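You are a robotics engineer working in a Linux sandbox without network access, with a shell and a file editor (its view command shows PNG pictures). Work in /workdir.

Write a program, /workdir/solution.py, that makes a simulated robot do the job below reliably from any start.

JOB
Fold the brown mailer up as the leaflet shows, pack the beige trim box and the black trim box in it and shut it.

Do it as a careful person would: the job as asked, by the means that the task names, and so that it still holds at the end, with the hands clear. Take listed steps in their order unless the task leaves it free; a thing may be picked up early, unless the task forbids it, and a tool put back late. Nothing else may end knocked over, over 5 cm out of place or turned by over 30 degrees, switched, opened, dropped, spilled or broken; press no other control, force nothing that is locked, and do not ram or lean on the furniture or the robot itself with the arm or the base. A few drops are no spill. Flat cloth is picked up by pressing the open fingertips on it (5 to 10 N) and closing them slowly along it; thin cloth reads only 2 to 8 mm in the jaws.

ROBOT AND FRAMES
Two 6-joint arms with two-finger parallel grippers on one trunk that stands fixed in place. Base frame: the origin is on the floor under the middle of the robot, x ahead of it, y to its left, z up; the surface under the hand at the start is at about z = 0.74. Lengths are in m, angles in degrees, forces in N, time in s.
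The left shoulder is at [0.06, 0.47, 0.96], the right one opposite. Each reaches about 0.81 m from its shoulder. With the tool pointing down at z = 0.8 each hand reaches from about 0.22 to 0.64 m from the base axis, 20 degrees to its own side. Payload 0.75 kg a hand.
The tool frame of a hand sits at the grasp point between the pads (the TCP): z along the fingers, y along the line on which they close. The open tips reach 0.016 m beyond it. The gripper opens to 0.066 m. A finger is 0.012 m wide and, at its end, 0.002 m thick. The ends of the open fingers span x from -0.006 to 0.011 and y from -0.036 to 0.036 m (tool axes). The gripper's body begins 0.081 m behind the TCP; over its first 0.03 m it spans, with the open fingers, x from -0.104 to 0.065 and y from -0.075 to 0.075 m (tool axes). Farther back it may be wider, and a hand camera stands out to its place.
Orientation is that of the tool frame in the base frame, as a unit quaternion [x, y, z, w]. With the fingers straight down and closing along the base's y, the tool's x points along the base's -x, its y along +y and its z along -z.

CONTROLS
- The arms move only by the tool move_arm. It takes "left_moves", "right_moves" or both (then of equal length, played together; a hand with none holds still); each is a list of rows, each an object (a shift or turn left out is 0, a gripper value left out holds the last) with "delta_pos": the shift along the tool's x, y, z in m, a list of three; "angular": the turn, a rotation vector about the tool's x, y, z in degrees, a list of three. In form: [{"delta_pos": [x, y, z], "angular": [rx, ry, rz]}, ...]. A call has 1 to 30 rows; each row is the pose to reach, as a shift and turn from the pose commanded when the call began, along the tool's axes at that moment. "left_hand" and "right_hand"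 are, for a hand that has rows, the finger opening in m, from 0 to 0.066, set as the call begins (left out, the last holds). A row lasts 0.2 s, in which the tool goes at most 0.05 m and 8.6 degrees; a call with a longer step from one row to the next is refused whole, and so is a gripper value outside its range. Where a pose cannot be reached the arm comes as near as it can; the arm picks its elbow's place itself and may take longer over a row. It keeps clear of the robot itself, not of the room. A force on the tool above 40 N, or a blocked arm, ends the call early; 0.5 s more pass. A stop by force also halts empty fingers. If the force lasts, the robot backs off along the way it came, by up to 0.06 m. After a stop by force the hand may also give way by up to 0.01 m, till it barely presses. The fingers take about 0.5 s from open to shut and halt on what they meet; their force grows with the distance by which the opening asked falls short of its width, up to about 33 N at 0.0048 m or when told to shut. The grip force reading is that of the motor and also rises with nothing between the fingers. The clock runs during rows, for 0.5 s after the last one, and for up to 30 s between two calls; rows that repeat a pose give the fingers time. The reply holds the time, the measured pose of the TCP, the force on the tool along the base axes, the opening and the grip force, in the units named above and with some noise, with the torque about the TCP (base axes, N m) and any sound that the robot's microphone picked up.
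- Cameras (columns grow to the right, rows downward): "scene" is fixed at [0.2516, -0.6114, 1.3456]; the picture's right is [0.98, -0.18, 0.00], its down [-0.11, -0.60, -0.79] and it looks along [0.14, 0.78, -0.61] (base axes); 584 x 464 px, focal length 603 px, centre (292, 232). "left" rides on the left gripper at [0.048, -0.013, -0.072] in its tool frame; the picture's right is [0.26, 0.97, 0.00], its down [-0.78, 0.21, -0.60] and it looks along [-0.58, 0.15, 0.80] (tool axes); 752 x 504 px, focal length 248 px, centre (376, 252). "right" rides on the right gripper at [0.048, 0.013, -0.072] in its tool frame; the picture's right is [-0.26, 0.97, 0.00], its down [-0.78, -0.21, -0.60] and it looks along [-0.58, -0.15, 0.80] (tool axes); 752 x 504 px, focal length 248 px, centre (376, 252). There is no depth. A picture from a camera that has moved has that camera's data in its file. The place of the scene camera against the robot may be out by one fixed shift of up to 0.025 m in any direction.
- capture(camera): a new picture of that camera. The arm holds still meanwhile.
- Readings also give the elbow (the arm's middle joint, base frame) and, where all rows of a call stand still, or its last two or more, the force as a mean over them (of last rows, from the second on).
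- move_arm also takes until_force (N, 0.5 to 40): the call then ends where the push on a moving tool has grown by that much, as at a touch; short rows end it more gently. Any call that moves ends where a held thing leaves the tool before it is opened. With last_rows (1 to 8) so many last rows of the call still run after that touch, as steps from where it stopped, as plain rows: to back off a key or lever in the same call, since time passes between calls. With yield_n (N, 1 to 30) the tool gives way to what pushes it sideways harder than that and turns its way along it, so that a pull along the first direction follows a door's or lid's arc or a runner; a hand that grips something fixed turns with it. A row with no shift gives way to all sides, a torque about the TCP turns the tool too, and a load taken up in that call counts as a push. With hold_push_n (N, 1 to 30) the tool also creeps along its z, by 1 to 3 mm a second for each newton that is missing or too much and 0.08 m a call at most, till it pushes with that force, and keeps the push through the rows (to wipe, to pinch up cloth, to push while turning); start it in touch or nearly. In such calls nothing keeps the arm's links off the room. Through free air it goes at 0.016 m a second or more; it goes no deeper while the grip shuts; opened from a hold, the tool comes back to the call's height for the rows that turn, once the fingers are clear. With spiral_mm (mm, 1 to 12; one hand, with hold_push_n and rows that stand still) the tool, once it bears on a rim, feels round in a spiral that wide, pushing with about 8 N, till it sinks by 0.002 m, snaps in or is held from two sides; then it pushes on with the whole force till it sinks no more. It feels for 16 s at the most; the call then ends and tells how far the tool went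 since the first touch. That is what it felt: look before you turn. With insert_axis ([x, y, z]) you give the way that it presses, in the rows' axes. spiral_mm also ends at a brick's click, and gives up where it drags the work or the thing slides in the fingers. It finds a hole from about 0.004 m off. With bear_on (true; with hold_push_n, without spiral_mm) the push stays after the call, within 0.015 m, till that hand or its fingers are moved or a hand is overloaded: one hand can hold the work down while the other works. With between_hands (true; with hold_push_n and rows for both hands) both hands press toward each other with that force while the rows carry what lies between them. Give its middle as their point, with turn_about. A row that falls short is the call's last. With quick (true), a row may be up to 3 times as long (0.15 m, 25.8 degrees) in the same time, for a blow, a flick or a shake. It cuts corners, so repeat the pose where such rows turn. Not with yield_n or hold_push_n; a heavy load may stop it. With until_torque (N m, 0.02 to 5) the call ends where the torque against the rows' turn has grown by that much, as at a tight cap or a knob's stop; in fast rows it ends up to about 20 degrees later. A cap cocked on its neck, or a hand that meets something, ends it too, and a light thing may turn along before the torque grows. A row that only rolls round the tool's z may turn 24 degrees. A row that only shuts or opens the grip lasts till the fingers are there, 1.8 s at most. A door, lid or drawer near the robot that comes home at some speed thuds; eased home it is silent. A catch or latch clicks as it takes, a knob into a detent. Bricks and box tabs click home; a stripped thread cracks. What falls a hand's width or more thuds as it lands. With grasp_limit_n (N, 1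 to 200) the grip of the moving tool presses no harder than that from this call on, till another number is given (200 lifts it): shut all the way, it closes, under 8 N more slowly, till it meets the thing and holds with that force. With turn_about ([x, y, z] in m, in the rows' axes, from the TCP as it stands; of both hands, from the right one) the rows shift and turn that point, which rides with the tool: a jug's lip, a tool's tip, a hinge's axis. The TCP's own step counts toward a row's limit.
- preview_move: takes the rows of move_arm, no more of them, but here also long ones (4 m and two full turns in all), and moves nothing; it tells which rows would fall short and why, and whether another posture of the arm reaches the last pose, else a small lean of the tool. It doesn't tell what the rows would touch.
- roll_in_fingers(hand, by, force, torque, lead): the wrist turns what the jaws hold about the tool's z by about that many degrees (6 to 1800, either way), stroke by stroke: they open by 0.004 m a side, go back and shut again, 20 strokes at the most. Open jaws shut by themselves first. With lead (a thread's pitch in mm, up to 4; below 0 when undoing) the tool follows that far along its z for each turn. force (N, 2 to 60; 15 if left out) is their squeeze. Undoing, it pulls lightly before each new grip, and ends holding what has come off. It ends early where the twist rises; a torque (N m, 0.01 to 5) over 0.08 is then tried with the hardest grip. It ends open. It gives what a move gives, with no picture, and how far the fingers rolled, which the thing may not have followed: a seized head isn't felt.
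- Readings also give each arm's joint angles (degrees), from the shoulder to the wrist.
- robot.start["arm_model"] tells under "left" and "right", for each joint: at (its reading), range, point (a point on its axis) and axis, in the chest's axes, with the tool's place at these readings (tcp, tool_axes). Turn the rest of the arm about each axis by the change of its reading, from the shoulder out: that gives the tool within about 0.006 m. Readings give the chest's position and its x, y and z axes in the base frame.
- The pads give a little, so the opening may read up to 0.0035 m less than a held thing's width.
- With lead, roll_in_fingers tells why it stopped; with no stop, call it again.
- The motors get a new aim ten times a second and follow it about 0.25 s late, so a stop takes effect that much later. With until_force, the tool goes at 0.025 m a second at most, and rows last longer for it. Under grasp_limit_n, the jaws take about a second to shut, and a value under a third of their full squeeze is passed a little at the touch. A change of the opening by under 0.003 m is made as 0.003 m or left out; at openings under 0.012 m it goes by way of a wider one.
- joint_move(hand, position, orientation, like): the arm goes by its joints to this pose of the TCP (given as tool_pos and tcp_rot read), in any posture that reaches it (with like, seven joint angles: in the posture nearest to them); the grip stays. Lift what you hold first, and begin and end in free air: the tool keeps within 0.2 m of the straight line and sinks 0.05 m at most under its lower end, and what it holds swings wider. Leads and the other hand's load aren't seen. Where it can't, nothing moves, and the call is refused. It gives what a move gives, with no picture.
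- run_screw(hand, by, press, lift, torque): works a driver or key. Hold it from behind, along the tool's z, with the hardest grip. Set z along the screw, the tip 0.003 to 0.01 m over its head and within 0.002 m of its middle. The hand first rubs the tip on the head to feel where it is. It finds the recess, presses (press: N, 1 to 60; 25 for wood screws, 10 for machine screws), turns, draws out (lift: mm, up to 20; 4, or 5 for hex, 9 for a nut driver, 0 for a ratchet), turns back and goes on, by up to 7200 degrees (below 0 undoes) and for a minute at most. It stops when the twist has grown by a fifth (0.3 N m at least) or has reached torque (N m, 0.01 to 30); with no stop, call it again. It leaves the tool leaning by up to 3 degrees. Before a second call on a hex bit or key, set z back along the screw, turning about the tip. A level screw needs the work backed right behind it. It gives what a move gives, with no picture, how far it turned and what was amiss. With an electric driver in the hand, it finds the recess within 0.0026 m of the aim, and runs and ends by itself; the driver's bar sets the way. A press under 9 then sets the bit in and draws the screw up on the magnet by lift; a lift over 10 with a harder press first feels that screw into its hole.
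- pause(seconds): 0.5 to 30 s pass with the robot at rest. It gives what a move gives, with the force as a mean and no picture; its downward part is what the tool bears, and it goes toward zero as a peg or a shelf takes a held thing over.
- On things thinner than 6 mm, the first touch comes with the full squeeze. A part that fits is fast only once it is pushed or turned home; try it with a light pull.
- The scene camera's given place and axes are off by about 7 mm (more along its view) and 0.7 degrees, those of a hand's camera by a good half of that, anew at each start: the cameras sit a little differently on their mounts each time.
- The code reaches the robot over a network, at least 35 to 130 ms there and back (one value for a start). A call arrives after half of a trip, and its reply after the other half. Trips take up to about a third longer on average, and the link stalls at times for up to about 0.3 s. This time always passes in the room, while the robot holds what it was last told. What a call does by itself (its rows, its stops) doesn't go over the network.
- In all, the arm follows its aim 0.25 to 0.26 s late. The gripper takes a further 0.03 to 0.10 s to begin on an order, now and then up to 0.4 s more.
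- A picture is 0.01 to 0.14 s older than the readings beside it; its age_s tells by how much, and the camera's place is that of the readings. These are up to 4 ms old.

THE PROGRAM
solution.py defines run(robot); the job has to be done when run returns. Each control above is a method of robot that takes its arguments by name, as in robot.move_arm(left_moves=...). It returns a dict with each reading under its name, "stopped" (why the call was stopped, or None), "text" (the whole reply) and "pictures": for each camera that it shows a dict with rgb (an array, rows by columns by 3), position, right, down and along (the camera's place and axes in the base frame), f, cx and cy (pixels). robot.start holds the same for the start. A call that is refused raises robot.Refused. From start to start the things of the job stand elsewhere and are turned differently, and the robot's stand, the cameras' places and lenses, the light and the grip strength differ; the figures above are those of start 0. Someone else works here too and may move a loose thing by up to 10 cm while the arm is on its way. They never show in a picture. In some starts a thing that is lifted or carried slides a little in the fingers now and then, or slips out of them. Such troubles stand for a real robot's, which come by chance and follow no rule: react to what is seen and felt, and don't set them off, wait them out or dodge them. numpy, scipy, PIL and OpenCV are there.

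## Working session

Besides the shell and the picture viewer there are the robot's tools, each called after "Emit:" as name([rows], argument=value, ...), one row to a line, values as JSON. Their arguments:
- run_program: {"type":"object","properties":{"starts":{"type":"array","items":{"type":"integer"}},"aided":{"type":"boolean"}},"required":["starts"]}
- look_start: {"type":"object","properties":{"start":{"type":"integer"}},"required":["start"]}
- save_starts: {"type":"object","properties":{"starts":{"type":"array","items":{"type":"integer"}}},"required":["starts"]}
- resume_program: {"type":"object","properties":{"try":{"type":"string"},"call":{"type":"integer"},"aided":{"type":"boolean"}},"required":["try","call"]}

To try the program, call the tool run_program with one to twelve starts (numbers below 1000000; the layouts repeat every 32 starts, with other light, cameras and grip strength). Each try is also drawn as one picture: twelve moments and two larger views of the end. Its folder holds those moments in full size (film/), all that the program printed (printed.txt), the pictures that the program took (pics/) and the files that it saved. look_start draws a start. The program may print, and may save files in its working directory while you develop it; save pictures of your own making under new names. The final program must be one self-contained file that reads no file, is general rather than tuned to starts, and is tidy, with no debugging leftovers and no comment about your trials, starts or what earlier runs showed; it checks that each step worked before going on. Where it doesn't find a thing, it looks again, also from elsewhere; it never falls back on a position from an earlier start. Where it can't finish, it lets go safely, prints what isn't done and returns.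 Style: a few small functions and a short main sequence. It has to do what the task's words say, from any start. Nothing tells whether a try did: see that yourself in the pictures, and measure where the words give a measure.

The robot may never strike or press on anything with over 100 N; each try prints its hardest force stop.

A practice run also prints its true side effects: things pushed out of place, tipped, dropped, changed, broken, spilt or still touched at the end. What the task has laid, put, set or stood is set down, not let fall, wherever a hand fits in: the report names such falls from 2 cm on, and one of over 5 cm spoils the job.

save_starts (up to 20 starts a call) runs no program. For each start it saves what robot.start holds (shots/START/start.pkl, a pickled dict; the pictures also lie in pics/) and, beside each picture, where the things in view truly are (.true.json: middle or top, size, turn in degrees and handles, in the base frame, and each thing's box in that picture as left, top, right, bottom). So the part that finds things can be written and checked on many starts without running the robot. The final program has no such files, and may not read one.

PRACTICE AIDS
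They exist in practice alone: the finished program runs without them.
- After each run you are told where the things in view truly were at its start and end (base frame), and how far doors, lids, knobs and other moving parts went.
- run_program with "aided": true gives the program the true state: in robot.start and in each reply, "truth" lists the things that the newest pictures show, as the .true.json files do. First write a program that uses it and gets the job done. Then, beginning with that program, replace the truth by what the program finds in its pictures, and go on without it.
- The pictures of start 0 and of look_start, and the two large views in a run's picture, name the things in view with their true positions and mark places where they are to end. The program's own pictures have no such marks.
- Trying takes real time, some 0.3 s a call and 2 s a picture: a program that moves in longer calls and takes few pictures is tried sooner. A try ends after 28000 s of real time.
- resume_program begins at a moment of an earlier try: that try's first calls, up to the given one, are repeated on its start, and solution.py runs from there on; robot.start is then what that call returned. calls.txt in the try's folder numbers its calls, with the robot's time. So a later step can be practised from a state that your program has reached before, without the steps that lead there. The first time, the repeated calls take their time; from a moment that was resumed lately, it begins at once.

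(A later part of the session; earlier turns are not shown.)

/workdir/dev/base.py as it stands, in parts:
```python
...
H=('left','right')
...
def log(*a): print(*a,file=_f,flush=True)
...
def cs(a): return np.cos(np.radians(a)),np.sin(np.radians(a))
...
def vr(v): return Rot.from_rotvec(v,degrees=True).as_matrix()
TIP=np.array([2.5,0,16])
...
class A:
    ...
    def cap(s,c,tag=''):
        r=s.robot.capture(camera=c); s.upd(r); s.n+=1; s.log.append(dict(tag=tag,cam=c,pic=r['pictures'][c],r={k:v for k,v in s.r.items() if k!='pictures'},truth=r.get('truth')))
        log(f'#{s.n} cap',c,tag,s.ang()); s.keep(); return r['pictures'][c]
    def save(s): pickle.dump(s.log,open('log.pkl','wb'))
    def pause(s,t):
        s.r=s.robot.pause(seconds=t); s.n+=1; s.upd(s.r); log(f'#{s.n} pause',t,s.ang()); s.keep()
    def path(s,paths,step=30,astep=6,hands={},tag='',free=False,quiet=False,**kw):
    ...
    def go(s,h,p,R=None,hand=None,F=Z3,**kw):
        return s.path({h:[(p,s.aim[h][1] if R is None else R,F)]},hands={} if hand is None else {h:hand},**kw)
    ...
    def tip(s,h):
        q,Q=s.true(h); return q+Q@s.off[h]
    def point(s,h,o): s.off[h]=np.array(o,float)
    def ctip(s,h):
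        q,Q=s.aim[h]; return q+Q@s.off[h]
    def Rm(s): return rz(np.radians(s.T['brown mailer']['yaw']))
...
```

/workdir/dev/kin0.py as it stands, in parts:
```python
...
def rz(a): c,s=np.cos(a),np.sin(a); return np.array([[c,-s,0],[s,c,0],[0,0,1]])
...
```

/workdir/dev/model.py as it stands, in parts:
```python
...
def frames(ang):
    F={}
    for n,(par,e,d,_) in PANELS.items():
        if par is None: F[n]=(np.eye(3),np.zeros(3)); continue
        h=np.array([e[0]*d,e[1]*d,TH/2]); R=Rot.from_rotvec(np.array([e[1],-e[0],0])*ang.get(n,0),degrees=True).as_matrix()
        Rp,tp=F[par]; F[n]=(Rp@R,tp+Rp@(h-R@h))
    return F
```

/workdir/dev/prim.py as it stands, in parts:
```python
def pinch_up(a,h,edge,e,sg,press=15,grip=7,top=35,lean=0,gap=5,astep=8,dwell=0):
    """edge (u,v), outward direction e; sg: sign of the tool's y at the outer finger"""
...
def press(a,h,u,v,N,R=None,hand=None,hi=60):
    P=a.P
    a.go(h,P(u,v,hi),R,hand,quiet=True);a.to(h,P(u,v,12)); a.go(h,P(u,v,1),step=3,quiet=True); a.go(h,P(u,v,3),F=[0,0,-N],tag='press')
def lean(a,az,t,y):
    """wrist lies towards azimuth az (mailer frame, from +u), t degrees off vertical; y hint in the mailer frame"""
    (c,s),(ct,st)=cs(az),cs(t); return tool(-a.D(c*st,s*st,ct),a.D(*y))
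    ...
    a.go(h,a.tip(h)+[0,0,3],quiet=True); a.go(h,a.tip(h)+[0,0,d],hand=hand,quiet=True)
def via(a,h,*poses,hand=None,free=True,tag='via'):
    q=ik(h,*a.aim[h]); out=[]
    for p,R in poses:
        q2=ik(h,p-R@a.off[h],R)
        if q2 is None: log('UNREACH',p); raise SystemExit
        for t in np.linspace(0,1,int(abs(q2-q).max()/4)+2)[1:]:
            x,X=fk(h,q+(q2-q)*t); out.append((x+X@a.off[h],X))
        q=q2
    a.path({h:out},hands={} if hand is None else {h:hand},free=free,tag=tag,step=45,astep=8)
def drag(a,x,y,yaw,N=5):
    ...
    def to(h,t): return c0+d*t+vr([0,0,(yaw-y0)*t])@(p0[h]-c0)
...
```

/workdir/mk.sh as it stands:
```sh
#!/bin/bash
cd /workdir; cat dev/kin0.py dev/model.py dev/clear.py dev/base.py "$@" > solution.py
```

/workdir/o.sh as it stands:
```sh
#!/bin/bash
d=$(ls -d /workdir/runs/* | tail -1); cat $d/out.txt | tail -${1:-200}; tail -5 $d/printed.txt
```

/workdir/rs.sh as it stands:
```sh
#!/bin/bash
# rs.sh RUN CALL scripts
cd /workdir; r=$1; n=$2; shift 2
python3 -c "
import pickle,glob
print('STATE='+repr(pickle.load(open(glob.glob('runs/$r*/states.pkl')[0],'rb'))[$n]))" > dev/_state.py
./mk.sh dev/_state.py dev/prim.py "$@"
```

```bash
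cd /workdir; cat > dev/seq.py <<'E'
def orient(a,az,t,roll):
    c,s=cs(az); return lean(a,az,t,(s,-c,0))@rz(np.radians(roll))
def jaws(a,s,t,p=0): return vr(a.D(p,0,0))@lean(a,90-90*s,t,(-1,0,0))
def on(a,ang,n,u,v,w):
    R,t=frames({**a.A,**ang})[n]; return a.P(*(R@[u,v,w]+t))
def hold(a,h,u,v,R,N=22,hand=0,hi=100):
    a.point(h,TIP); via(a,h,(a.P(u,v,hi),R),hand=hand,free=False); press(a,h,u,v,N,hi=25)
def park(a,h):
    s=-1 if h=='left' else 1; a.point(h,TIP)
    a.go(h,a.tip(h)+[0,0,3],quiet=True); p=a.tip(h); p[2]=max(p[2],830); a.go(h,p,quiet=True)
    via(a,h,(a.P(s*190,-20,130),lean(a,90-90*s,8,(-1,0,0))),free=False,tag='park')
def pinches(a):
    P=a.P
    for h,u,v,n,k in (('right',217.5,0,'innerR',(22,13,36)),('left',-217.5,0,'innerL',(22,13,40)),('left',-133.5,-80,'fearL',(16,8,38)),('left',-133.5,82,'bearL',(16,8,38))):
        s=np.sign(u); a.point(h,TIP); via(a,h,(P(u-s*28,v,60),jaws(a,s,0)),free=False)
        pinch_up(a,h,(u,v),(s,0),-s,*k,astep=8,dwell=1); log('set',n,a.A[n])
        if h=='right': park(a,h)
def thrust(a,e,az):
    P,D=a.P,a.D
    a.point('left',[2.5,33,16]); via(a,'left',(P(-170,e*92,45),lean(a,az,60,(-1,0,0))),hand=66,free=False)
    hold(a,'right',*((10,-10,lean(a,-30,27,(0,-1,0))) if e>0 else (45,20,lean(a,0,27,(-1,0,0)))),25,hi=60)
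    a.to('left',P(-142,e*92,10)); a.go('left',P(-110,e*95,5),step=8,quiet=True)
    a.path({'left':[(P(u,e*96,w),a.aim['left'][1],D(f,0,0)) for u,w,f in ((-95,3,0),(-87,3,2),(-80,4,4),(-74,7,4))]},step=3,tag='in')
def back1(a):
    P,D=a.P,a.D; thrust(a,1,180)
    def at(th,u,r,az=0,t=60,N=0,push=0): c,s=cs(th); return P(u,54.1+r*c+1.5*s,r*s+1.3-1.3*c),lean(a,180-az,t,(0,s,-c)),D(push,-s*N,c*N)
    a.path({'left':[at(th,-75,40,12*np.sin(np.radians(th))**3,N=3,push=2*(th<50)) for th in (20,30,45,60,75,90,98)]},step=4,tag='sweep')
    a.pause(1); a.path({'left':[at(t,-78,38,11) for t in (80,60,48)]+[at(45,-165,42,11)]},tag='back'); park(a,'right')
def front(a):
    P,D=a.P,a.D; thrust(a,-1,172)
    def at(th,u,t,az,N=0,push=0,r=44): c,s=cs(th); d=1.3+6*s; return P(u,-54.1-r*c-d*s,1.3+r*s-d*c),lean(a,az,t,(-1,0,0)),D(push,s*N,c*N)
    a.path({'left':[at(*k,N=3,push=2*(k[0]<50)) for k in ((20,-74,60,172),(30,-73,60,174),(45,-72,58,178),(60,-72,55,180),(75,-72,52,180),(88,-72,50,180))]},step=4,tag='sweep')
    a.path({'left':[at(60,-72,50,180),at(30,-68,50,180),at(30,-20,50,180)]},tag='shift')
    for th in (60,90,105,120,135,148): a.path({'left':[at(th,-20,50,180,N=4)]},step=6,tag=str(th))
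    a.pause(2)
    a.path({'left':[at(th,-20,50,180) for th in (130,110,90,65)]+[(P(-60,-85,90),lean(a,180,45,(-1,0,0)))]},tag='back')
    park(a,'right')
def tower(a,keys,wait):
    P=a.P; a.point('left',TIP)
    def at(th,u,r,d,t): c,s=cs(th); return P(u,54.1+r*c+d*s,r*s-d*c),orient(a,180,t,-90)
    th=a.A['back']
    via(a,'left',(P(-190,0,130),orient(a,180,50,-90)),at(th,-165,190,45,70),hand=0,free=False)
    a.path({'left':[at(th,-45,190,45,70)]+[at(*k) for k in keys]},tag='tower',step=15); a.pause(wait)
    a.path({'left':[at(*k) for k in keys[-2:0:-1]+((68,-45,190,20,65),(68,-170,190,20,65))]},tag='back')
def back2(a):
    hold(a,'right',146,0,lean(a,0,30,(0,1,0)),hi=60)
    tower(a,((65,-45,190,16,68),(90,-45,190,10,60),(115,-35,180,5,48),(135,-25,160,3,40),(145,-22,150,2,38)),2)
    park(a,'left'); park(a,'right')
def ears(a,s,top=140):
    P,D=a.P,a.D; h,o=H[s>0],H[s<0]; az=90-90*s
    hold(a,o,-s*45,-12,lean(a,180-az,30,(0,s,0)),20); a.point(h,TIP)
    for e,n in ((1,'bear'),(-1,'fear')):
        n+='LR'[s>0]
        def at(ph,d,r=36,b=22,N=0):
            R=orient(a,az-s*8*(ph>120),50,s*90) if e>0 else orient(a,az,50,s*60)
            return on(a,{n:ph},n,s*(85+r),e*(54.1+b),-d),R,a.Rm()@frames({**a.A,n:ph})[n][0][:,2]*N
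        via(a,h,(P(s*180,e*60,90),at(0,0)[1]),at(0,22,70,40)[:2],hand=0,free=False)
        a.path({h:[at(0,22,b=30)]+[at(k,4.5,N=2) for k in range(15,top+1,15)]},tag=n,step=8); a.pause(1)
        a.path({h:[at(k,5) for k in (110,90,60)]+[(P(s*165,e*30,75),at(0,0)[1])]},tag='out')
    park(a,h)
    if s<0: park(a,o)
E
cat > dev/r.py <<'E'
def run(robot):
    a=A(robot); P,D=a.P,a.D
    drag(a,345,118,-87); park(a,'left'); pinches(a); back1(a); front(a); back2(a); ears(a,1); park(a,'left'); ears(a,-1); a.save()
E
./mk.sh dev/prim.py dev/seq.py dev/r.py
```

```text
(no output)
```

Emit:
run_program(starts=[18], aided=true)

```text
start 18: the program ran to its end; ended at 375 s after 168 calls; force stops 0; side effects: none; picture: runs/043_start18/film.png
truly, at the start (base frame, m): brown mailer middle [0.35, 0.003, 0.741], turned -99.0 degrees; trim box middle [0.355, -0.294, 0.75], turned -82.0 degrees; brown mailer inside top [0.354, 0.003, 0.743], turned -99.0 degrees; trim box middle [0.471, -0.305, 0.75], turned 148.0 degrees; brown mailer front wall middle [0.265, 0.017, 0.741], turned to 0.0 degrees (shut 90.0, open 0.0); brown mailer back wall middle [0.434, -0.01, 0.741], turned to -0.0 degrees (shut 90.0, open 0.0); brown mailer left outer wall middle [0.368, 0.122, 0.741], turned to -0.0 degrees (shut 90.0, open 0.0); brown mailer right outer wall middle [0.331, -0.115, 0.741], turned to -0.0 degrees (shut 90.0, open 0.0); brown mailer left front ear middle [0.283, 0.124, 0.741], turned to -0.0 degrees (shut 90.0, open 0.0); brown mailer left back ear middle [0.449, 0.098, 0.741], turned to 0.0 degrees (shut 90.0, open 0.0); brown mailer right front ear middle [0.25, -0.091, 0.741], turned to -0.0 degrees (shut 90.0, open 0.0); brown mailer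 right back ear middle [0.416, -0.117, 0.741], turned to 0.0 degrees (shut 90.0, open 0.0); brown mailer left wall top middle [0.373, 0.156, 0.741], turned to 0.0 degrees (shut 90.0, open 0.0); brown mailer right wall top middle [0.326, -0.15, 0.741], turned to 0.0 degrees (shut 90.0, open 0.0); brown mailer lid middle [0.517, -0.023, 0.741], turned to -0.0 degrees (shut 90.0, open 0.0); brown mailer left inner wall middle [0.379, 0.19, 0.741], turned to 0.0 degrees (shut 90.0, open 0.0)
truly, at the end (base frame, m): brown mailer middle [0.334, 0.099, 0.741], turned -94.0 degrees; trim box middle [0.355, -0.294, 0.75], turned -82.0 degrees; brown mailer inside top [0.338, 0.099, 0.743], turned -94.0 degrees; trim box middle [0.471, -0.305, 0.75], turned 148.0 degrees; brown mailer right inner wall middle [0.321, -0.088, 0.75], turned to 14.6 degrees (shut 90.0, open 0.0); brown mailer left inner wall middle [0.347, 0.287, 0.751], turned to 16.3 degrees (shut 90.0, open 0.0); brown mailer right front ear middle [0.283, 0.005, 0.776], turned to 58.8 degrees (shut 90.0, open 0.0); brown mailer right wall top middle [0.323, -0.055, 0.742], turned to 0.9 degrees (shut 90.0, open 0.0); brown mailer left wall top middle [0.345, 0.254, 0.742], turned to 0.7 degrees (shut 90.0, open 0.0); brown mailer left front ear middle [0.299, 0.194, 0.777], turned to 73.5 degrees (shut 90.0, open 0.0); brown mailer right outer wall middle [0.326, -0.02, 0.742], turned to 0.0 degrees (shut 90.0, open 0.0); brown mailer right back ear middle [0.377, 0.001, 0.778], turned to 65.6 degrees (shut 90.0, open 0.0); brown mailer left lid wing middle [0.448, 0.192, 0.844], turned to -0.3 degrees (shut 90.0, open 0.0); brown mailer left back ear middle [0.389, 0.189, 0.779], turned to 69.5 degrees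 (shut 90.0, open 0.0); brown mailer right lid wing middle [0.433, -0.008, 0.844], turned to 0.0 degrees (shut 90.0, open 0.0); brown mailer left outer wall middle [0.343, 0.219, 0.742], turned to 0.0 degrees (shut 90.0, open 0.0)
truly, parts that move: brown mailer front wall turns from 90 (shut) to 0 (open) degrees: 0 at the start, 0 to 145.7 on the way, 71.9 at the end; brown mailer back wall turns from 90 (shut) to 0 (open) degrees: -0 at the start, -0 to 136.5 on the way, 61.3 at the end; brown mailer left outer wall turns from 90 (shut) to 0 (open) degrees: -0 at the start, -6.2 to 0.1 on the way, 0 at the end; brown mailer right outer wall turns from 90 (shut) to 0 (open) degrees: -0 at the start, -0.1 to 2.1 on the way, 0 at the end; brown mailer left front ear turns from 90 (shut) to 0 (open) degrees: -0 at the start, -26 to 135.8 on the way, 73.5 at the end; brown mailer left back ear turns from 90 (shut) to 0 (open) degrees: 0 at the start, 0 to 129.3 on the way, 69.5 at the end; brown mailer right front ear turns from 90 (shut) to 0 (open) degrees: -0 at the start, -25.2 to 130.1 on the way, 58.8 at the end; brown mailer right back ear turns from 90 (shut) to 0 (open) degrees: 0 at the start, -2.6 to 126.4 on the way, 65.6 at the end
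```

```bash
cd /workdir; ./o.sh | grep -v -E "^#[0-9]+ (via|park) . [^|]* W[-0-9.]+ (g[0-9.]+ )? \| *$" | cut -c1-200
```

```text
#1 via l (-122 1 53) e(1 -1 -1) F(5 7 -3) W-0.4 g0.0 M=350,3,741/-99 | 
#3 via r (153 3 50) e(3 3 -0) F(-1 1 4) W1.8 g0.0 q(11 14 -44)  | 
#6 press l (-129 1 4) e(1 1 2) F(-2 -1 12) W0.2 M=350,3,742/-99 | 
#6 press r (151 0 3) e(1 0 1) F(1 1 8) W0.4 q(23 6 -56)  | l.f+/outerL:0 l.f-/outerL:0 r.f+/outerR:0 r.f+/topR:-0 r.f-/outerR:0 r.f-/topR:-0
#7 drag l (-142 -14 4) e(4 -1 2) F(4 6 1) W-2.4 M=351,102,741/-90 | 
#7 drag r (137 4 3) e(4 2 1) F(9 -4 12) W2.6  | l.f+/outerL:-0 l.f-/outerL:-0 r.f+/outerR:-0 r.f-/outerR:-0
#8 up l (-142 -13 46) e(1 -1 2) F(-0 -0 -5) W0.2 M=350,101,742/-90 | 
#8 up r (138 -1 37) e(2 -6 -6) F(-7 4 -5) W-0.3  | 
#19 shut 22 13 36 5 8 r (172 -1 -0) e(1 -1 -2) F(-0 0 23) W-0.3 g59.3 M=350,100,742/-90 | 
#20 up r (161 -2 1) e(1 -2 -2) F(15 -10 29) W0.9 g58.3 innerR=36 M=350,101,742/-90 | 
#21 pause 1 
set innerR 14.6
#26 park r (191 -20 127) e(1 -0 -3) F(-8 5 -1) W0.5 g62.2 innerR=15 M=351,103,742/-90 | 
#35 shut 22 13 40 5 8 l (-171 -1 2) e(1 -1 -0) F(2 -0 23) W-2.2 g60.3 M=351,104,742/-90 | 
#36 up l (-158 1 3) e(1 1 0) F(-5 -8 29) W-1.0 g58.2 innerL=39 | 
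#37 pause 1 
set innerL 16.3
#40 via l (-108 -76 60) e(-3 4 1) F(1 1 -4) W1.0 g62.2 innerL=16 M=351,103,742/-90 | 
#45 shut 16 8 38 5 8 l (-88 -81 2) e(-1 -0 -0) F(0 -2 17) W-2.4 g61.4 M=352,104,742/-90 | 
#46 up l (-74 -80 2) e(-0 1 -1) F(-4 -4 16) W-0.7 g55.2 fearL=45 | 
#47 pause 1 fearL=18
set fearL 16.2
#50 via l (-109 80 59) e(-4 -2 -1) F(-4 -7 1) W-0.8 g32.2 fearL=16 | 
#59 shut 16 8 38 5 8 l (-86 80 1) e(2 -2 -1) F(1 -1 17) W-1.0 g59.6  | 
#60 up l (-74 83 2) e(2 1 -1) F(-4 -4 18) W-0.4 g53.8 bearL=44 | 
#61 pause 1 bearL=39
set bearL 17.8
#64 via l (-166 87 44) e(4 -5 -1) F(1 1 3) W-1.7 g66.0 bearL=18 M=352,103,742/-90 | 
#71 press r (10 -12 3) e(1 -1 -0) F(2 0 24) W0.4 M=352,103,741/-90 | 
#76 in l (-84 98 3) e(-9 3 -4) F(-7 -4 -6) W5.2 back=6 bearL=31 M=352,102,741/-90 | l.f+/bearL:1 l.f+/back:1
#77 sweep l (-85 56 42) e(-9 8 1) F(-4 7 -0) W4.4 back=88 bearL=20 M=352,102,741/-91 | l.f+/back:-1 l.f+/bearL:-0
#78 pause 1 M=352,102,741/-90
#79 back l (-167 83 26) e(-2 -2 -4) F(1 6 -5) W-0.8 back=40 bearL=19 | 
#82 park r (186 -23 134) e(-4 -3 4) F(-8 6 -2) W-1.0 M=353,102,741/-91 | 
#90 press r (46 21 0) e(1 1 -3) F(-6 5 26) W0.8  | 
#95 in l (-82 -96 3) e(-5 -1 -4) F(-6 -2 -9) W2.8 front=10 fearL=29 M=352,101,741/-90 | l.f+/fearL:1 l.f+/front:2
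#96 sweep l (-82 -64 38) e(-10 -2 -7) F(-3 -5 -11) W-1.9 front=87 fearL=33 M=351,101,741/-90 | l.f+/front:1 l.f+/fearL:-0
#97 shift l (-39 -95 15) e(-12 -1 -4) F(-8 -6 2) W1.3 front=76 fearL=30 M=351,98,741/-88 | l.cam/trunk:22 l.f+/fearL:1
#98 60 l (-27 -78 35) e(-7 3 -1) F(-2 -4 -7) W-2.9 front=92 fearL=19 | l.f+/front:2 l.f+/fearL:1
#99 90 l (-26 -66 40) e(-7 -2 -5) F(-1 -6 -8) W-5.3 front=103 outerL=-2 M=353,98,742/-89 t1 | l.f+/front:2
#100 105 l (-24 -56 42) e(-6 -5 -4) F(-4 -11 2) W-6.4 front=113 outerL=-6 outerR=2 M=354,99,744/-90 t2 | 
#101 120 l (-26 -37 41) e(-6 2 -1) F(-3 -8 3) W-3.7 front=124 outerL=0 fearL=1 M=355,99,741/-90 | l.f+/front:0 l.f-/r.rail:24
#102 135 l (-26 -27 34) e(-6 -1 -2) F(-5 -10 8) W-3.6 front=135 outerR=0 fearL=-1 fearR=-1 | l.f+/front:-0 l.f-/r.rail:20
#103 148 l (-24 -24 29) e(-4 -4 1) F(-10 -14 14) W-3.8 g65.0 front=143 fearL=-16 fearR=-15 | l.f+/front:-1 l.f-/r.rail:20
#104 pause 2 front=146 fearL=-26 fearR=-25
#105 back l (-64 -83 89) e(-4 2 -1) F(4 3 -4) W-2.1 front=82 fearL=-3 fearR=-9 | 
#108 park r (189 -22 129) e(-1 -2 -1) F(-8 6 -2) W0.1 back=39 M=355,99,742/-90 | 
#115 press r (147 -2 2) e(1 -2 -1) F(4 -2 27) W0.2 M=356,101,742/-90 | 
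#117 tower l (-38 -29 146) e(-7 4 1) F(-2 -2 5) W1.6 back=116 outerR=2 bearR=-1 topR=2 lid=12 M=356,101,745/-90 t2 | 
#118 tower l (-29 -59 90) e(-7 9 2) F(-2 2 5) W2.4 back=135 outerR=1 lid=17 M=356,101,743/-90 t1 | l.f+/lid:2
#119 pause 2 back=136 bearR=-3 lid=14 M=356,101,742/-90
#120 back l (-174 144 160) e(-4 0 -8) F(1 8 -4) W-0.5 back=73 bearL=7 bearR=-1 lid=4 | 
#126 park r (192 -23 125) e(2 -3 -5) F(-0 0 -4) W0.7 M=356,102,742/-90 | 
#133 press l (-46 -11 5) e(0 1 2) F(-2 -2 26) W-0.0 back=72 M=357,99,741/-90 | 
#135 bearR r (67 34 27) e(3 1 -5) F(-6 5 -4) W1.0 back=63 bearR=126 | r.f+/bearR:-0 r.f-/bearR:0
#136 pause 1 
#137 out r (164 28 72) e(-1 -2 -3) F(-6 6 -6) W-0.7 bearR=68 | 
#139 fearR r (65 -30 27) e(1 -1 -1) F(7 -3 4) W2.4 front=72 fearR=130 | r.f+/fearR:1 r.f-/fearR:1
#140 pause 1 
#141 out r (163 -32 73) e(-2 -2 -2) F(-5 4 -6) W-0.9 fearR=70 | 
#154 press r (45 -4 2) e(-0 8 -1) F(-12 9 21) W3.2 front=80 fearR=61 bearR=66 M=337,101,741/-94 | 
#156 bearL l (-64 35 32) e(-0 -2 -2) F(0 5 -5) W0.6 back=61 bearL=129 | l.f+/bearL:-0 l.f-/bearL:-0
#157 pause 1 
#158 out l (-163 25 72) e(2 -5 -3) F(1 4 -5) W-1.4 bearL=70 | 
#160 fearL l (-62 -31 28) e(2 -3 -0) F(-2 -0 3) W1.5 front=72 fearL=136 fearR=59 M=336,101,741/-94 | l.f-/fearL:1
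#161 pause 1 
#162 out l (-161 -32 74) e(4 -2 -1) F(1 4 -6) W-3.3 fearL=74 | 
#168 park r (188 -29 127) e(-2 -9 -3) F(-8 4 -3) W-1.1 M=334,99,741/-94 | 
```

```bash
cd /workdir; cat >> dev/seq.py <<'E'
def inside(a,o,N=20):
    s=1 if o=='right' else -1
    hold(a,o,s*28,0,orient(a,90-130*s,23,180),N,hi=110)
def walls_up(a):
    P,D=a.P,a.D; a.point('left',TIP); R=orient(a,180,50,-60)
    tower(a,((75,-45,190,14,64),(94,-45,190,8,60)),.5)
    via(a,'left',(P(-170,-60,110),R),(P(-120,-100,55),R),free=False)
    a.path({'left':[(P(-62,-95,40),R),(P(-62,-56,42),R)]},tag='front',step=12); a.pause(.5)
    a.path({'left':[(P(-62,-85,42),R),(P(-130,-90,70),R)]},tag='out')
def flap(a,s,v=-8,grip=15):
    P,D=a.P,a.D; h,o=H[s>0],H[s<0]; az=90-90*s; n='LR'[s>0]
    a.point(h,[2.5,-s*33,16]); via(a,h,(P(s*232,v,60),jaws(a,s,32)),hand=66,free=False)
    a.to(h,P(s*232,v,6)); a.go(h,P(s*209,v,5),step=6,F=D(-s*2,0,0),tag='in')
    def at(al,r,N=0): c,sn=cs(al); return P(s*(88+r*c),v,r*sn),jaws(a,s,32),D(-s*N*c,0,0)
    for k in ((10,121,2),(25,119,2),(45,116),(70,114),(90,112)): a.path({h:[at(*k)]},step=8,tag=str(k))
    a.path({h:[at(70,118),at(45,125),at(38,150)]},tag='back')
    a.point(h,TIP); a.go(h,P(s*215,v,75),jaws(a,s,42),hand=0,tag='shut'); a.go(h,P(s*180,v,55),tag='under')
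    for al,t in ((55,45),(75,45),(90,45)):
        c,sn=cs(al); a.go(h,P(s*(88+95*c+3*sn),v,95*sn),jaws(a,s,t),tag=f'al {al}')
    a.go(h,P(s*75,v,90),tag='bend')
    def roll(keys):
        for u,w,t,p,g in keys: a.point(h,[2.5,s*g/2,16]); a.go(h,P(s*u,v,w),jaws(a,s,t,p),hand=g,tag=f'roll {u} {w}')
    roll(((66,84,42,0,38),(57,66,28,4,38)))
    park(a,o)
    roll(((55,50,10,14,38),(55,38,0,18,38),(55,26,0,18,38),(64,26,0,18,28),(72,26,0,18,20)))
    a.point(h,TIP); a.go(h,P(s*85,v,26),hand=0,grasp_limit_n=grip,tag='pinch'); a.pause(1); a.cap(h)
    a.go(h,a.ctip(h),hand=0,grasp_limit_n=33,tag='pinch'); a.pause(1)
E
cat > dev/r.py <<'E'
def run(robot):
    a=A(robot); P,D=a.P,a.D
    drag(a,365,100,-88); park(a,'left'); inside(a,'right'); walls_up(a); flap(a,-1); a.cap('scene'); a.save()
E
cat > o.sh <<'E'
#!/bin/bash
d=$(ls -d /workdir/runs/* | tail -1); grep -v -E "^#[0-9]+ (via|park) . [^|]* W[-0-9.]+ (g[0-9.]+ )? \| *$" $d/out.txt | grep -v -E "^#[0-9]+ pause [0-9.]+ $" | sed -E 's/ [lr]\.f[+-]\/[a-zA-Z]+:-?[0-9]//g' | cut -c1-200 | tail -${1:-200}; tail -5 $d/printed.txt
E
./rs.sh 043 168 dev/seq.py dev/r.py
```

```text
(no output)
```

Emit:
resume_program(try="043_start18", call=168, aided=true)

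```text
start 18: the program ran to its end; ended at 495 s after 60 calls; force stops 2, the hardest at 46 N; side effects: ml box left inner is still touched; picture: runs/044_start18/film.png
truly, at the start (base frame, m): brown mailer middle [0.35, 0.003, 0.741], turned -99.0 degrees; trim box middle [0.355, -0.294, 0.75], turned -82.0 degrees; brown mailer inside top [0.354, 0.003, 0.743], turned -99.0 degrees; trim box middle [0.471, -0.305, 0.75], turned 148.0 degrees; brown mailer front wall middle [0.265, 0.017, 0.741], turned to 0.0 degrees (shut 90.0, open 0.0); brown mailer back wall middle [0.434, -0.01, 0.741], turned to -0.0 degrees (shut 90.0, open 0.0); brown mailer left outer wall middle [0.368, 0.122, 0.741], turned to -0.0 degrees (shut 90.0, open 0.0); brown mailer right outer wall middle [0.331, -0.115, 0.741], turned to -0.0 degrees (shut 90.0, open 0.0); brown mailer left front ear middle [0.283, 0.124, 0.741], turned to -0.0 degrees (shut 90.0, open 0.0); brown mailer left back ear middle [0.449, 0.098, 0.741], turned to 0.0 degrees (shut 90.0, open 0.0); brown mailer right front ear middle [0.25, -0.091, 0.741], turned to -0.0 degrees (shut 90.0, open 0.0); brown mailer right back ear middle [0.416, -0.117, 0.741], turned to 0.0 degrees (shut 90.0, open 0.0); brown mailer left wall top middle [0.373, 0.156, 0.741], turned to 0.0 degrees (shut 90.0, open 0.0); brown mailer right wall top middle [0.326, -0.15, 0.741], turned to 0.0 degrees (shut 90.0, open 0.0); brown mailer lid middle [0.517, -0.023, 0.741], turned to -0.0 degrees (shut 90.0, open 0.0); brown mailer left inner wall middle [0.379, 0.19, 0.741], turned to 0.0 degrees (shut 90.0, open 0.0)
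truly, at the end (base frame, m): brown mailer middle [0.379, 0.098, 0.741], turned -90.0 degrees; trim box middle [0.355, -0.294, 0.75], turned -82.0 degrees; brown mailer inside top [0.383, 0.098, 0.743], turned -90.0 degrees; trim box middle [0.471, -0.305, 0.75], turned 148.0 degrees; brown mailer left back ear middle [0.423, 0.192, 0.777], turned to 67.3 degrees (shut 90.0, open 0.0); brown mailer left front ear middle [0.345, 0.184, 0.775], turned to 86.7 degrees (shut 90.0, open 0.0); brown mailer left inner wall middle [0.379, 0.234, 0.784], turned to 108.7 degrees (shut 90.0, open 0.0); brown mailer left outer wall middle [0.379, 0.217, 0.75], turned to 14.9 degrees (shut 90.0, open 0.0); brown mailer left wall top middle [0.38, 0.25, 0.759], turned to 5.9 degrees (shut 90.0, open 0.0); brown mailer left lid wing middle [0.469, 0.198, 0.851], turned to -0.3 degrees (shut 90.0, open 0.0); brown mailer back wall middle [0.444, 0.098, 0.771], turned to 70.6 degrees (shut 90.0, open 0.0); brown mailer front wall middle [0.321, 0.098, 0.772], turned to 81.8 degrees (shut 90.0, open 0.0); brown mailer lid middle [0.469, 0.097, 0.851], turned to 3.1 degrees (shut 90.0, open 0.0); brown mailer right inner wall middle [0.378, -0.09, 0.749], turned to 14.6 degrees (shut 90.0, open 0.0); brown mailer right front ear middle [0.341, 0.001, 0.774], turned to 58.8 degrees (shut 90.0, open 0.0); brown mailer right wall top middle [0.378, -0.057, 0.742], turned to -0.0 degrees (shut 90.0, open 0.0)
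truly, parts that move: brown mailer front wall turns from 90 (shut) to 0 (open) degrees: 0 at the start, 0 to 145.7 on the way, 81.8 at the end; brown mailer back wall turns from 90 (shut) to 0 (open) degrees: -0 at the start, -0 to 136.5 on the way, 70.6 at the end; brown mailer left outer wall turns from 90 (shut) to 0 (open) degrees: -0 at the start, -6.2 to 67.8 on the way, 14.9 at the end; brown mailer right outer wall turns from 90 (shut) to 0 (open) degrees: -0 at the start, -0.1 to 2.1 on the way, 0 at the end; brown mailer left front ear turns from 90 (shut) to 0 (open) degrees: -0 at the start, -26 to 157.5 on the way, 86.7 at the end; brown mailer left back ear turns from 90 (shut) to 0 (open) degrees: 0 at the start, 0 to 132.6 on the way, 67.3 at the end; brown mailer right front ear turns from 90 (shut) to 0 (open) degrees: -0 at the start, -25.2 to 130.1 on the way, 58.8 at the end; brown mailer right back ear turns from 90 (shut) to 0 (open) degrees: 0 at the start, -2.6 to 126.4 on the way, 65.6 at the end
```

```bash
cd /workdir; ./o.sh
```

```text
#169 via l (-132 -1 50) e(-2 -1 -0) F(-0 -0 4) W0.0 g0.0 front=72 back=61 fearL=74 bearL=70 fearR=59 bearR=66 lid=3 innerL=16 innerR=15 M=334,99,741/-94 | 
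#173 press l (-128 -0 4) e(2 -0 2) F(-2 -2 12) W-0.9 M=334,99,742/-94 | 
#173 press r (149 0 3) e(-1 0 1) F(-1 -1 9) W0.1  |
#174 drag l (-127 -0 4) e(3 -1 2) F(-3 -8 8) W-4.0 M=360,100,741/-90 | 
#174 drag r (149 10 3) e(-1 0 1) F(5 -7 9) W-1.8  |
#175 up l (-128 0 43) e(-2 0 -0) F(-0 0 -4) W0.4 M=360,100,742/-90 | 
#175 up r (150 12 40) e(1 2 -4) F(-0 1 -4) W1.1  | 
#179 via r (31 0 104) e(0 -1 -4) F(9 -4 1) W0.7 g0.0 q(-11 46 -163)  | 
#180 via r (28 -1 106) e(-0 -1 -4) F(11 -5 1) W0.8 g0.0 q(-11 46 -163)  | 
#186 press r (27 0 2) e(-0 0 -1) F(-2 3 18) W0.9 q(-12 33 -160) M=360,99,741/-90 | 
#187 via l (-163 179 141) e(2 -6 -5) F(1 -9 3) W-1.3 g0.0 M=359,99,741/-90 | 
#188 tower l (-49 48 186) e(-4 -0 -4) F(2 7 -3) W1.6 back=93 lid=4 | r.rail/wingR:-1
#190 back l (-172 137 162) e(-2 -7 -6) F(-1 9 -5) W0.1 back=73 | 
#191 via l (-118 -102 58) e(2 -2 3) F(-1 2 3) W0.2  | l.cam/trunk:23
#192 front l (-57 -75 41) e(4 -12 -1) F(-4 -11 4) W-4.9 front=90 back=72 M=363,97,741/-93 |
#193 pause 0.5 M=363,96,741/-93
#194 out l (-124 -94 73) e(6 -4 3) F(1 4 -5) W-5.2 front=82 | 
#199 in l (-208 -6 6) e(1 2 1) F(-2 -5 2) W1.0  |
#200 (10, 121, 2) l (-206 -6 22) e(2 2 1) F(-1 0 -6) W0.3 outerL=5 topL=2 innerL=19 |
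#201 (25, 119, 2) l (-197 -8 50) e(-1 -0 0) F(0 -0 -7) W1.5 outerL=12 topL=6 innerL=26 |
#202 (45, 116) l (-175 -6 82) e(-5 2 -0) F(-2 -0 -6) W2.3 outerL=26 topL=9 innerL=31 |
#203 (70, 114) l (-134 -5 108) e(-6 3 0) F(-2 1 -6) W2.4 front=79 outerL=47 fearL=76 topL=11 innerL=35 |
#204 (90, 112) l (-95 -3 114) e(-7 5 2) F(-5 -6 1) W2.2 front=76 back=67 outerL=68 fearL=82 bearL=79 |
#205 back l (-208 -8 92) e(-2 1 -1) F(2 7 -3) W-1.1 outerL=30 fearL=74 bearL=70 topL=1 innerL=18 | 
#206 shut l (-215 -11 74) e(-0 -3 -1) F(0 -1 4) W-1.6 g54.4  | 
#207 under l (-183 -7 54) e(-3 1 -1) F(-3 -6 4) W1.1 g33.3 outerL=4 topL=13 innerL=61 |
#208 al 55 l (-148 -6 81) e(-3 2 3) F(-2 1 -4) W1.2 g12.4 outerL=20 topL=11 innerL=68 |
#209 al 75 l (-121 -6 94) e(-5 2 2) F(-1 -1 -4) W2.0 outerL=32 innerL=73 |
#210 al 90 l (-97 -6 98) e(-6 2 3) F(-3 -5 4) W2.0 outerL=46 innerL=74 |
#211 bend l (-80 -6 93) e(-6 2 3) F(-5 -6 2) W1.7 front=75 outerL=52 fearL=75 innerL=81 |
#212 roll 66 84 l (-66 -6 93) e(1 2 9) F(-5 -6 12) W-0.0 g36.7 outerL=32 fearL=74 bearL=72 innerL=109 |
#213 roll 57 66 l (-48 -6 87) e(9 2 21) F(-4 -11 17) W-2.3 g36.3 front=74 back=64 outerL=43 fearL=97 bearL=94 topL=10 |
#216 park r (118 -4 111) e(-3 -3 -1) F(-10 6 -3) W-0.6 M=367,96,741/-93 |
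#217 park r (187 -23 132) e(-3 -3 2) F(-8 5 -2) W-0.5 innerL=110 |
#218 roll 55 50 l (-37 -5 77) e(18 7 27) F(-3 -10 24) W-4.1 g36.7 front=75 outerL=48 fearL=114 bearL=107 M=371,95,741/-93 |
#219 roll 55 38 l (-29 -5 70) e(26 4 32) F(-3 -13 29) W-5.9 g37.2 front=79 back=68 outerL=55 fearL=134 bearL=121 topL=10 M=372,95,741/-93 |
#220 roll 55 26 l (-22 -5 69) e(32 7 43) F(-1 -2 3) W-7.5 g38.1 stopped in row 1 (left hand): the force on the tool passed its limit at 40 N (the readings are from after the stop); the commanded pose 
#221 roll 64 26 l (-32 -3 68) e(25 21 42) F(1 -5 36) W-3.2 g28.1 fearL=158 M=388,100,741/-97 |
#222 roll 72 26 l (-38 -3 68) e(31 12 42) F(-0 4 3) W-9.7 g24.7 stopped in row 1 (left hand): the force on the tool passed its limit at 46 N (the readings are from after the stop); the commanded pose 
#223 pinch l (-84 20 34) e(6 3 8) F(-0 2 2) W-2.5 g0.0 front=82 outerL=19 fearL=88 bearL=67 topL=4 innerL=107 M=380,98,742/-91 |
#224 pause 1 outerL=15 fearL=87 topL=6 innerL=108 M=379,98,741/-90
#225 cap left  
#226 pinch l (-85 18 30) e(5 -1 4) F(-0 2 4) W-3.2 g0.0  |
#228 cap scene  
```

```bash
cd /workdir; python3 - <<'E'
s=open('dev/seq.py').read(); s=s[:s.index('def walls_up')]
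s+='''def ear_press(a,o,N=7,t=66):
    P,D=a.P,a.D; s=1 if o=='right' else -1; a.point(o,TIP); R=lean(a,90-90*s,t,(0,-s,0))
    via(a,o,(P(s*135,-15,120),orient(a,90-90*s,45,s*90)),(P(s*110,0,95),R),hand=66,free=False)
    a.to(o,P(s*70,0,82)); a.go(o,P(s*70,0,68),step=4,F=[0,0,-N],tag='on')
    for g in (50,35,20,5): a.go(o,a.ctip(o),F=[0,0,-N],hand=g,grasp_limit_n=10,tag='draw')
def flap(a,s,v=-8):
    P,D=a.P,a.D; h,o=H[s>0],H[s<0]
    a.point(h,TIP); via(a,h,(P(s*234,v,60),jaws(a,s,32)),hand=0,free=False,grasp_limit_n=200)
    a.to(h,P(s*232,v,5)); a.go(h,P(s*215,v,4),step=6,F=D(-s*1,0,0),tag='in')
    def at(al,r,t,N=0,M=0): c,sn=cs(al); return P(s*(88+r*c+2*sn),v,r*sn),jaws(a,s,t),D(-s*(N*c+M*sn),0,M*c)
    for k in ((12,122,32,1.5),(25,117,36,1.5),(40,104,44),(55,80,52),(70,62,55,0,2),(85,57,55,0,2)): a.path({h:[at(*k)]},step=8,tag=str(k))
    def roll(keys):
        for u,w,t,p,g,F in keys: a.point(h,[2.5,-s*g/2,16]); a.go(h,P(s*u,v,w),jaws(a,s,t,p),hand=g,F=D(0,0,-F),tag=f'roll {u} {w}')
    roll(((94,54,55,0,22,0),(93,50,52,0,44,1),(92,47,32,2,44,4)))
    a.go(o,a.tip(o)+[0,0,3],quiet=True); a.go(o,a.tip(o)+[0,0,100],quiet=True); ear_press(a,o)
def flap2(a,s,v=-8,grip=15):
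    P,D=a.P,a.D; h,o=H[s>0],H[s<0]
    def roll(keys):
        for u,w,t,p,g,F in keys:
            a.point(h,[2.5,-s*g/2,16]); a.go(h,P(s*u,v,w),jaws(a,s,t,p),hand=g,F=D(0,0,-F),tag=f'roll {u} {w}')
            if a.tip(h)[2]-a.ctip(h)[2]>18: a.save(); raise SystemExit
    roll(((91,44,15,12,44,5),(91,38,3,18,44,5),(91,28,0,18,44,4),(91,27,0,18,32,3),(91,27,0,18,22,2)))
    a.point(h,TIP); a.go(h,P(s*85,v,27),hand=0,grasp_limit_n=grip,tag='pinch'); a.pause(1); a.cap(h)
    a.go(h,a.ctip(h),hand=0,grasp_limit_n=33,tag='pinch'); a.pause(1)
'''
open('dev/seq.py','w').write(s)
s=open('dev/prim.py').read()
s=s.replace("free=True,tag='via'):","free=True,tag='via',**kw):").replace("step=45,astep=8)","step=45,astep=8,**kw)")
open('dev/prim.py','w').write(s)
E
cat > dev/r.py <<'E'
def run(robot):
    a=A(robot); P,D=a.P,a.D
    flap(a,-1); a.cap('scene'); flap2(a,-1); a.cap('scene'); a.save()
E
./rs.sh 044 186 dev/seq.py dev/r.py
```

```text
(no output)
```

Emit:
resume_program(try="044_start18", call=186, aided=true)

```text
start 18: the program ran to its end; ended at 477 s after 38 calls; force stops 0; side effects: ml box left side is still touched; ml box left inner is still touched; picture: runs/045_start18/film.png
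truly, at the start (base frame, m): brown mailer middle [0.35, 0.003, 0.741], turned -99.0 degrees; trim box middle [0.355, -0.294, 0.75], turned -82.0 degrees; brown mailer inside top [0.354, 0.003, 0.743], turned -99.0 degrees; trim box middle [0.471, -0.305, 0.75], turned 148.0 degrees; brown mailer front wall middle [0.265, 0.017, 0.741], turned to 0.0 degrees (shut 90.0, open 0.0); brown mailer back wall middle [0.434, -0.01, 0.741], turned to -0.0 degrees (shut 90.0, open 0.0); brown mailer left outer wall middle [0.368, 0.122, 0.741], turned to -0.0 degrees (shut 90.0, open 0.0); brown mailer right outer wall middle [0.331, -0.115, 0.741], turned to -0.0 degrees (shut 90.0, open 0.0); brown mailer left front ear middle [0.283, 0.124, 0.741], turned to -0.0 degrees (shut 90.0, open 0.0); brown mailer left back ear middle [0.449, 0.098, 0.741], turned to 0.0 degrees (shut 90.0, open 0.0); brown mailer right front ear middle [0.25, -0.091, 0.741], turned to -0.0 degrees (shut 90.0, open 0.0); brown mailer right back ear middle [0.416, -0.117, 0.741], turned to 0.0 degrees (shut 90.0, open 0.0); brown mailer left wall top middle [0.373, 0.156, 0.741], turned to 0.0 degrees (shut 90.0, open 0.0); brown mailer right wall top middle [0.326, -0.15, 0.741], turned to 0.0 degrees (shut 90.0, open 0.0); brown mailer lid middle [0.517, -0.023, 0.741], turned to -0.0 degrees (shut 90.0, open 0.0); brown mailer left inner wall middle [0.379, 0.19, 0.741], turned to 0.0 degrees (shut 90.0, open 0.0)
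truly, at the end (base frame, m): brown mailer middle [0.359, 0.096, 0.742], turned -90.0 degrees; trim box middle [0.355, -0.294, 0.75], turned -82.0 degrees; brown mailer inside top [0.363, 0.096, 0.744], turned -90.0 degrees; trim box middle [0.471, -0.305, 0.75], turned 148.0 degrees; brown mailer left inner wall middle [0.359, 0.165, 0.785], turned to 112.9 degrees (shut 90.0, open 0.0); brown mailer left wall top middle [0.359, 0.183, 0.809], turned to 35.8 degrees (shut 90.0, open 0.0); brown mailer left outer wall middle [0.359, 0.185, 0.775], turned to 89.4 degrees (shut 90.0, open 0.0); brown mailer left front ear middle [0.316, 0.181, 0.78], turned to 89.2 degrees (shut 90.0, open 0.0); brown mailer right front ear middle [0.312, -0.001, 0.777], turned to 58.2 degrees (shut 90.0, open 0.0); brown mailer left back ear middle [0.402, 0.181, 0.78], turned to 89.2 degrees (shut 90.0, open 0.0); brown mailer right back ear middle [0.403, 0.001, 0.777], turned to 64.7 degrees (shut 90.0, open 0.0); brown mailer right outer wall middle [0.358, -0.024, 0.741], turned to 0.5 degrees (shut 90.0, open 0.0); brown mailer right wall top middle [0.358, -0.058, 0.741], turned to -0.0 degrees (shut 90.0, open 0.0); brown mailer front wall middle [0.293, 0.096, 0.771], turned to 68.0 degrees (shut 90.0, open 0.0); brown mailer back wall middle [0.424, 0.096, 0.772], turned to 68.6 degrees (shut 90.0, open 0.0); brown mailer right lid wing middle [0.453, -0.005, 0.85], turned to 0.0 degrees (shut 90.0, open 0.0)
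truly, parts that move: brown mailer front wall turns from 90 (shut) to 0 (open) degrees: 0 at the start, 0 to 72 on the way, 68 at the end; brown mailer back wall turns from 90 (shut) to 0 (open) degrees: -0 at the start, -0 to 68.6 on the way, 68.6 at the end; brown mailer left outer wall turns from 90 (shut) to 0 (open) degrees: -0 at the start, -0 to 97.3 on the way, 89.4 at the end; brown mailer right outer wall turns from 90 (shut) to 0 (open) degrees: -0 at the start, -0 to 0.5 on the way, 0.5 at the end; brown mailer left front ear turns from 90 (shut) to 0 (open) degrees: -0 at the start, -0 to 113.8 on the way, 89.2 at the end; brown mailer left back ear turns from 90 (shut) to 0 (open) degrees: 0 at the start, 0 to 107 on the way, 89.2 at the end; brown mailer right front ear turns from 90 (shut) to 0 (open) degrees: -0 at the start, -0 to 58.8 on the way, 58.2 at the end; brown mailer right back ear turns from 90 (shut) to 0 (open) degrees: 0 at the start, 0 to 65.9 on the way, 64.7 at the end
```

```bash
cd /workdir; ./o.sh
```

```text
#187 via l (-232 -11 59) e(2 -3 -1) F(1 1 4) W-1.7 g0.0 front=72 back=62 fearL=73 bearL=70 fearR=59 bearR=66 lid=3 innerL=16 innerR=15 M=360,99,741/-90 | 
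#190 in l (-215 -9 4) e(-0 -1 1) F(-3 -3 2) W1.3 M=359,99,741/-90 |
#191 (12, 122, 32, 1.5) l (-208 -8 26) e(-0 0 1) F(-2 3 -5) W1.2 outerL=3 topL=5 innerL=25 |
#192 (25, 117, 36, 1.5) l (-194 -7 52) e(1 1 3) F(-0 5 -6) W0.1 outerL=12 topL=8 innerL=31 |
#193 (40, 104, 44) l (-172 -8 67) e(-3 0 0) F(-3 -1 3) W1.2 outerL=17 topL=13 innerL=40 |
#194 (55, 80, 52) l (-138 -10 66) e(-3 -2 1) F(-3 -4 3) W1.1 outerL=45 topL=7 innerL=37 |
#195 (70, 62, 55, 0, 2) l (-109 -11 65) e(2 -3 6) F(-5 -6 10) W1.2 outerL=73 fearL=83 bearL=80 topL=1 innerL=25 |
#196 (85, 57, 55, 0, 2) l (-95 -11 59) e(0 -3 3) F(-4 -5 3) W0.8 outerL=85 fearL=88 bearL=87 topL=0 |
#197 roll 94 54 l (-97 -10 54) e(-3 -2 -0) F(-3 -1 -5) W1.3 g21.8 outerL=92 fearL=96 bearL=94 topL=2 |
#198 roll 93 50 l (-98 -9 49) e(-5 -1 -1) F(-2 0 -5) W1.8 g43.7 outerL=94 fearL=102 bearL=98 topL=6 innerL=32 |
#199 roll 92 47 l (-96 -8 48) e(-3 1 2) F(-2 -1 -0) W1.4 g44.0 outerL=97 fearL=114 bearL=105 topL=21 innerL=54 |
#202 via r (102 -26 112) e(-2 -0 1) F(-6 5 -4) W-0.6 g66.0 front=68 fearL=107 bearL=103 innerL=52 M=360,96,741/-90 |
#203 via r (114 -18 105) e(-1 1 4) F(-1 0 4) W-0.4 g66.0 outerL=96 innerL=51 M=361,96,741/-90 |
#204 via r (106 1 99) e(-1 2 4) F(-1 -1 4) W-0.1 g66.0 fearL=106 M=361,95,741/-90 |
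#208 on r (73 -1 62) e(3 -1 -6) F(4 -3 10) W0.6 front=68 innerL=49 |
#209 draw r (73 0 60) e(3 0 -8) F(1 -2 8) W0.6 g49.7 bearL=106 |
#210 draw r (73 0 58) e(4 0 -10) F(-0 1 5) W0.6 g34.9 fearL=105 M=361,94,741/-90 |
#211 draw r (76 -3 52) e(7 -3 -16) F(2 -2 3) W0.8 g19.8  |
#212 draw r (76 -2 51) e(7 -2 -17) F(1 0 3) W0.8 g5.3 topL=20 |
#213 cap scene  
#214 roll 91 44 l (-93 -5 47) e(-2 3 3) F(-5 -4 4) W1.5 g44.0 fearL=106 bearL=107 topL=38 innerL=71 |
#215 roll 91 38 l (-91 -5 40) e(0 4 2) F(-4 -3 4) W0.4 g43.9 back=68 outerL=88 fearL=88 bearL=89 innerL=92 M=362,94,741/-90 |
#216 roll 91 28 l (-90 -3 32) e(1 5 4) F(-5 -5 4) W0.7 g44.0 topL=36 innerL=101 |
#217 roll 91 27 l (-90 -3 32) e(4 4 5) F(5 3 -1) W-1.0 g32.9 outerL=89 innerL=110 M=361,91,741/-90 |
#218 roll 91 27 l (-86 -3 32) e(4 4 5) F(5 4 -0) W-0.9 g29.1 innerL=113 M=360,92,742/-90 |
#219 pinch l (-74 -2 34) e(7 5 7) F(6 4 -0) W-1.7 g29.5 M=359,96,742/-90 |
#221 cap left  
#222 pinch l (-75 -2 34) e(6 5 7) F(6 5 -1) W-1.4 g28.8  |
#224 cap scene  
```

```bash
cd /workdir; ls runs/045*/pics; python3 - <<'E'
from PIL import Image
import glob
f=sorted(glob.glob('/workdir/runs/045*/pics/*_scene.png'))[-2]; g=sorted(glob.glob('/workdir/runs/045*/pics/*_left.png'))[-1]
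a=Image.open(f).crop((100,120,420,400)).resize((800,700),Image.LANCZOS); b=Image.open(g).rotate(180).resize((1044,700),Image.LANCZOS).crop((150,0,900,700))
o=Image.new('RGB',(1550,700)); o.paste(a,(0,0)); o.paste(b,(800,0)); o.point(lambda v:int(255*(v/255)**.7)).save('/workdir/pics/m.png')
E
```

```text
256_scene.json
256_scene.png
264_left.json
264_left.png
267_scene.json
267_scene.png
```

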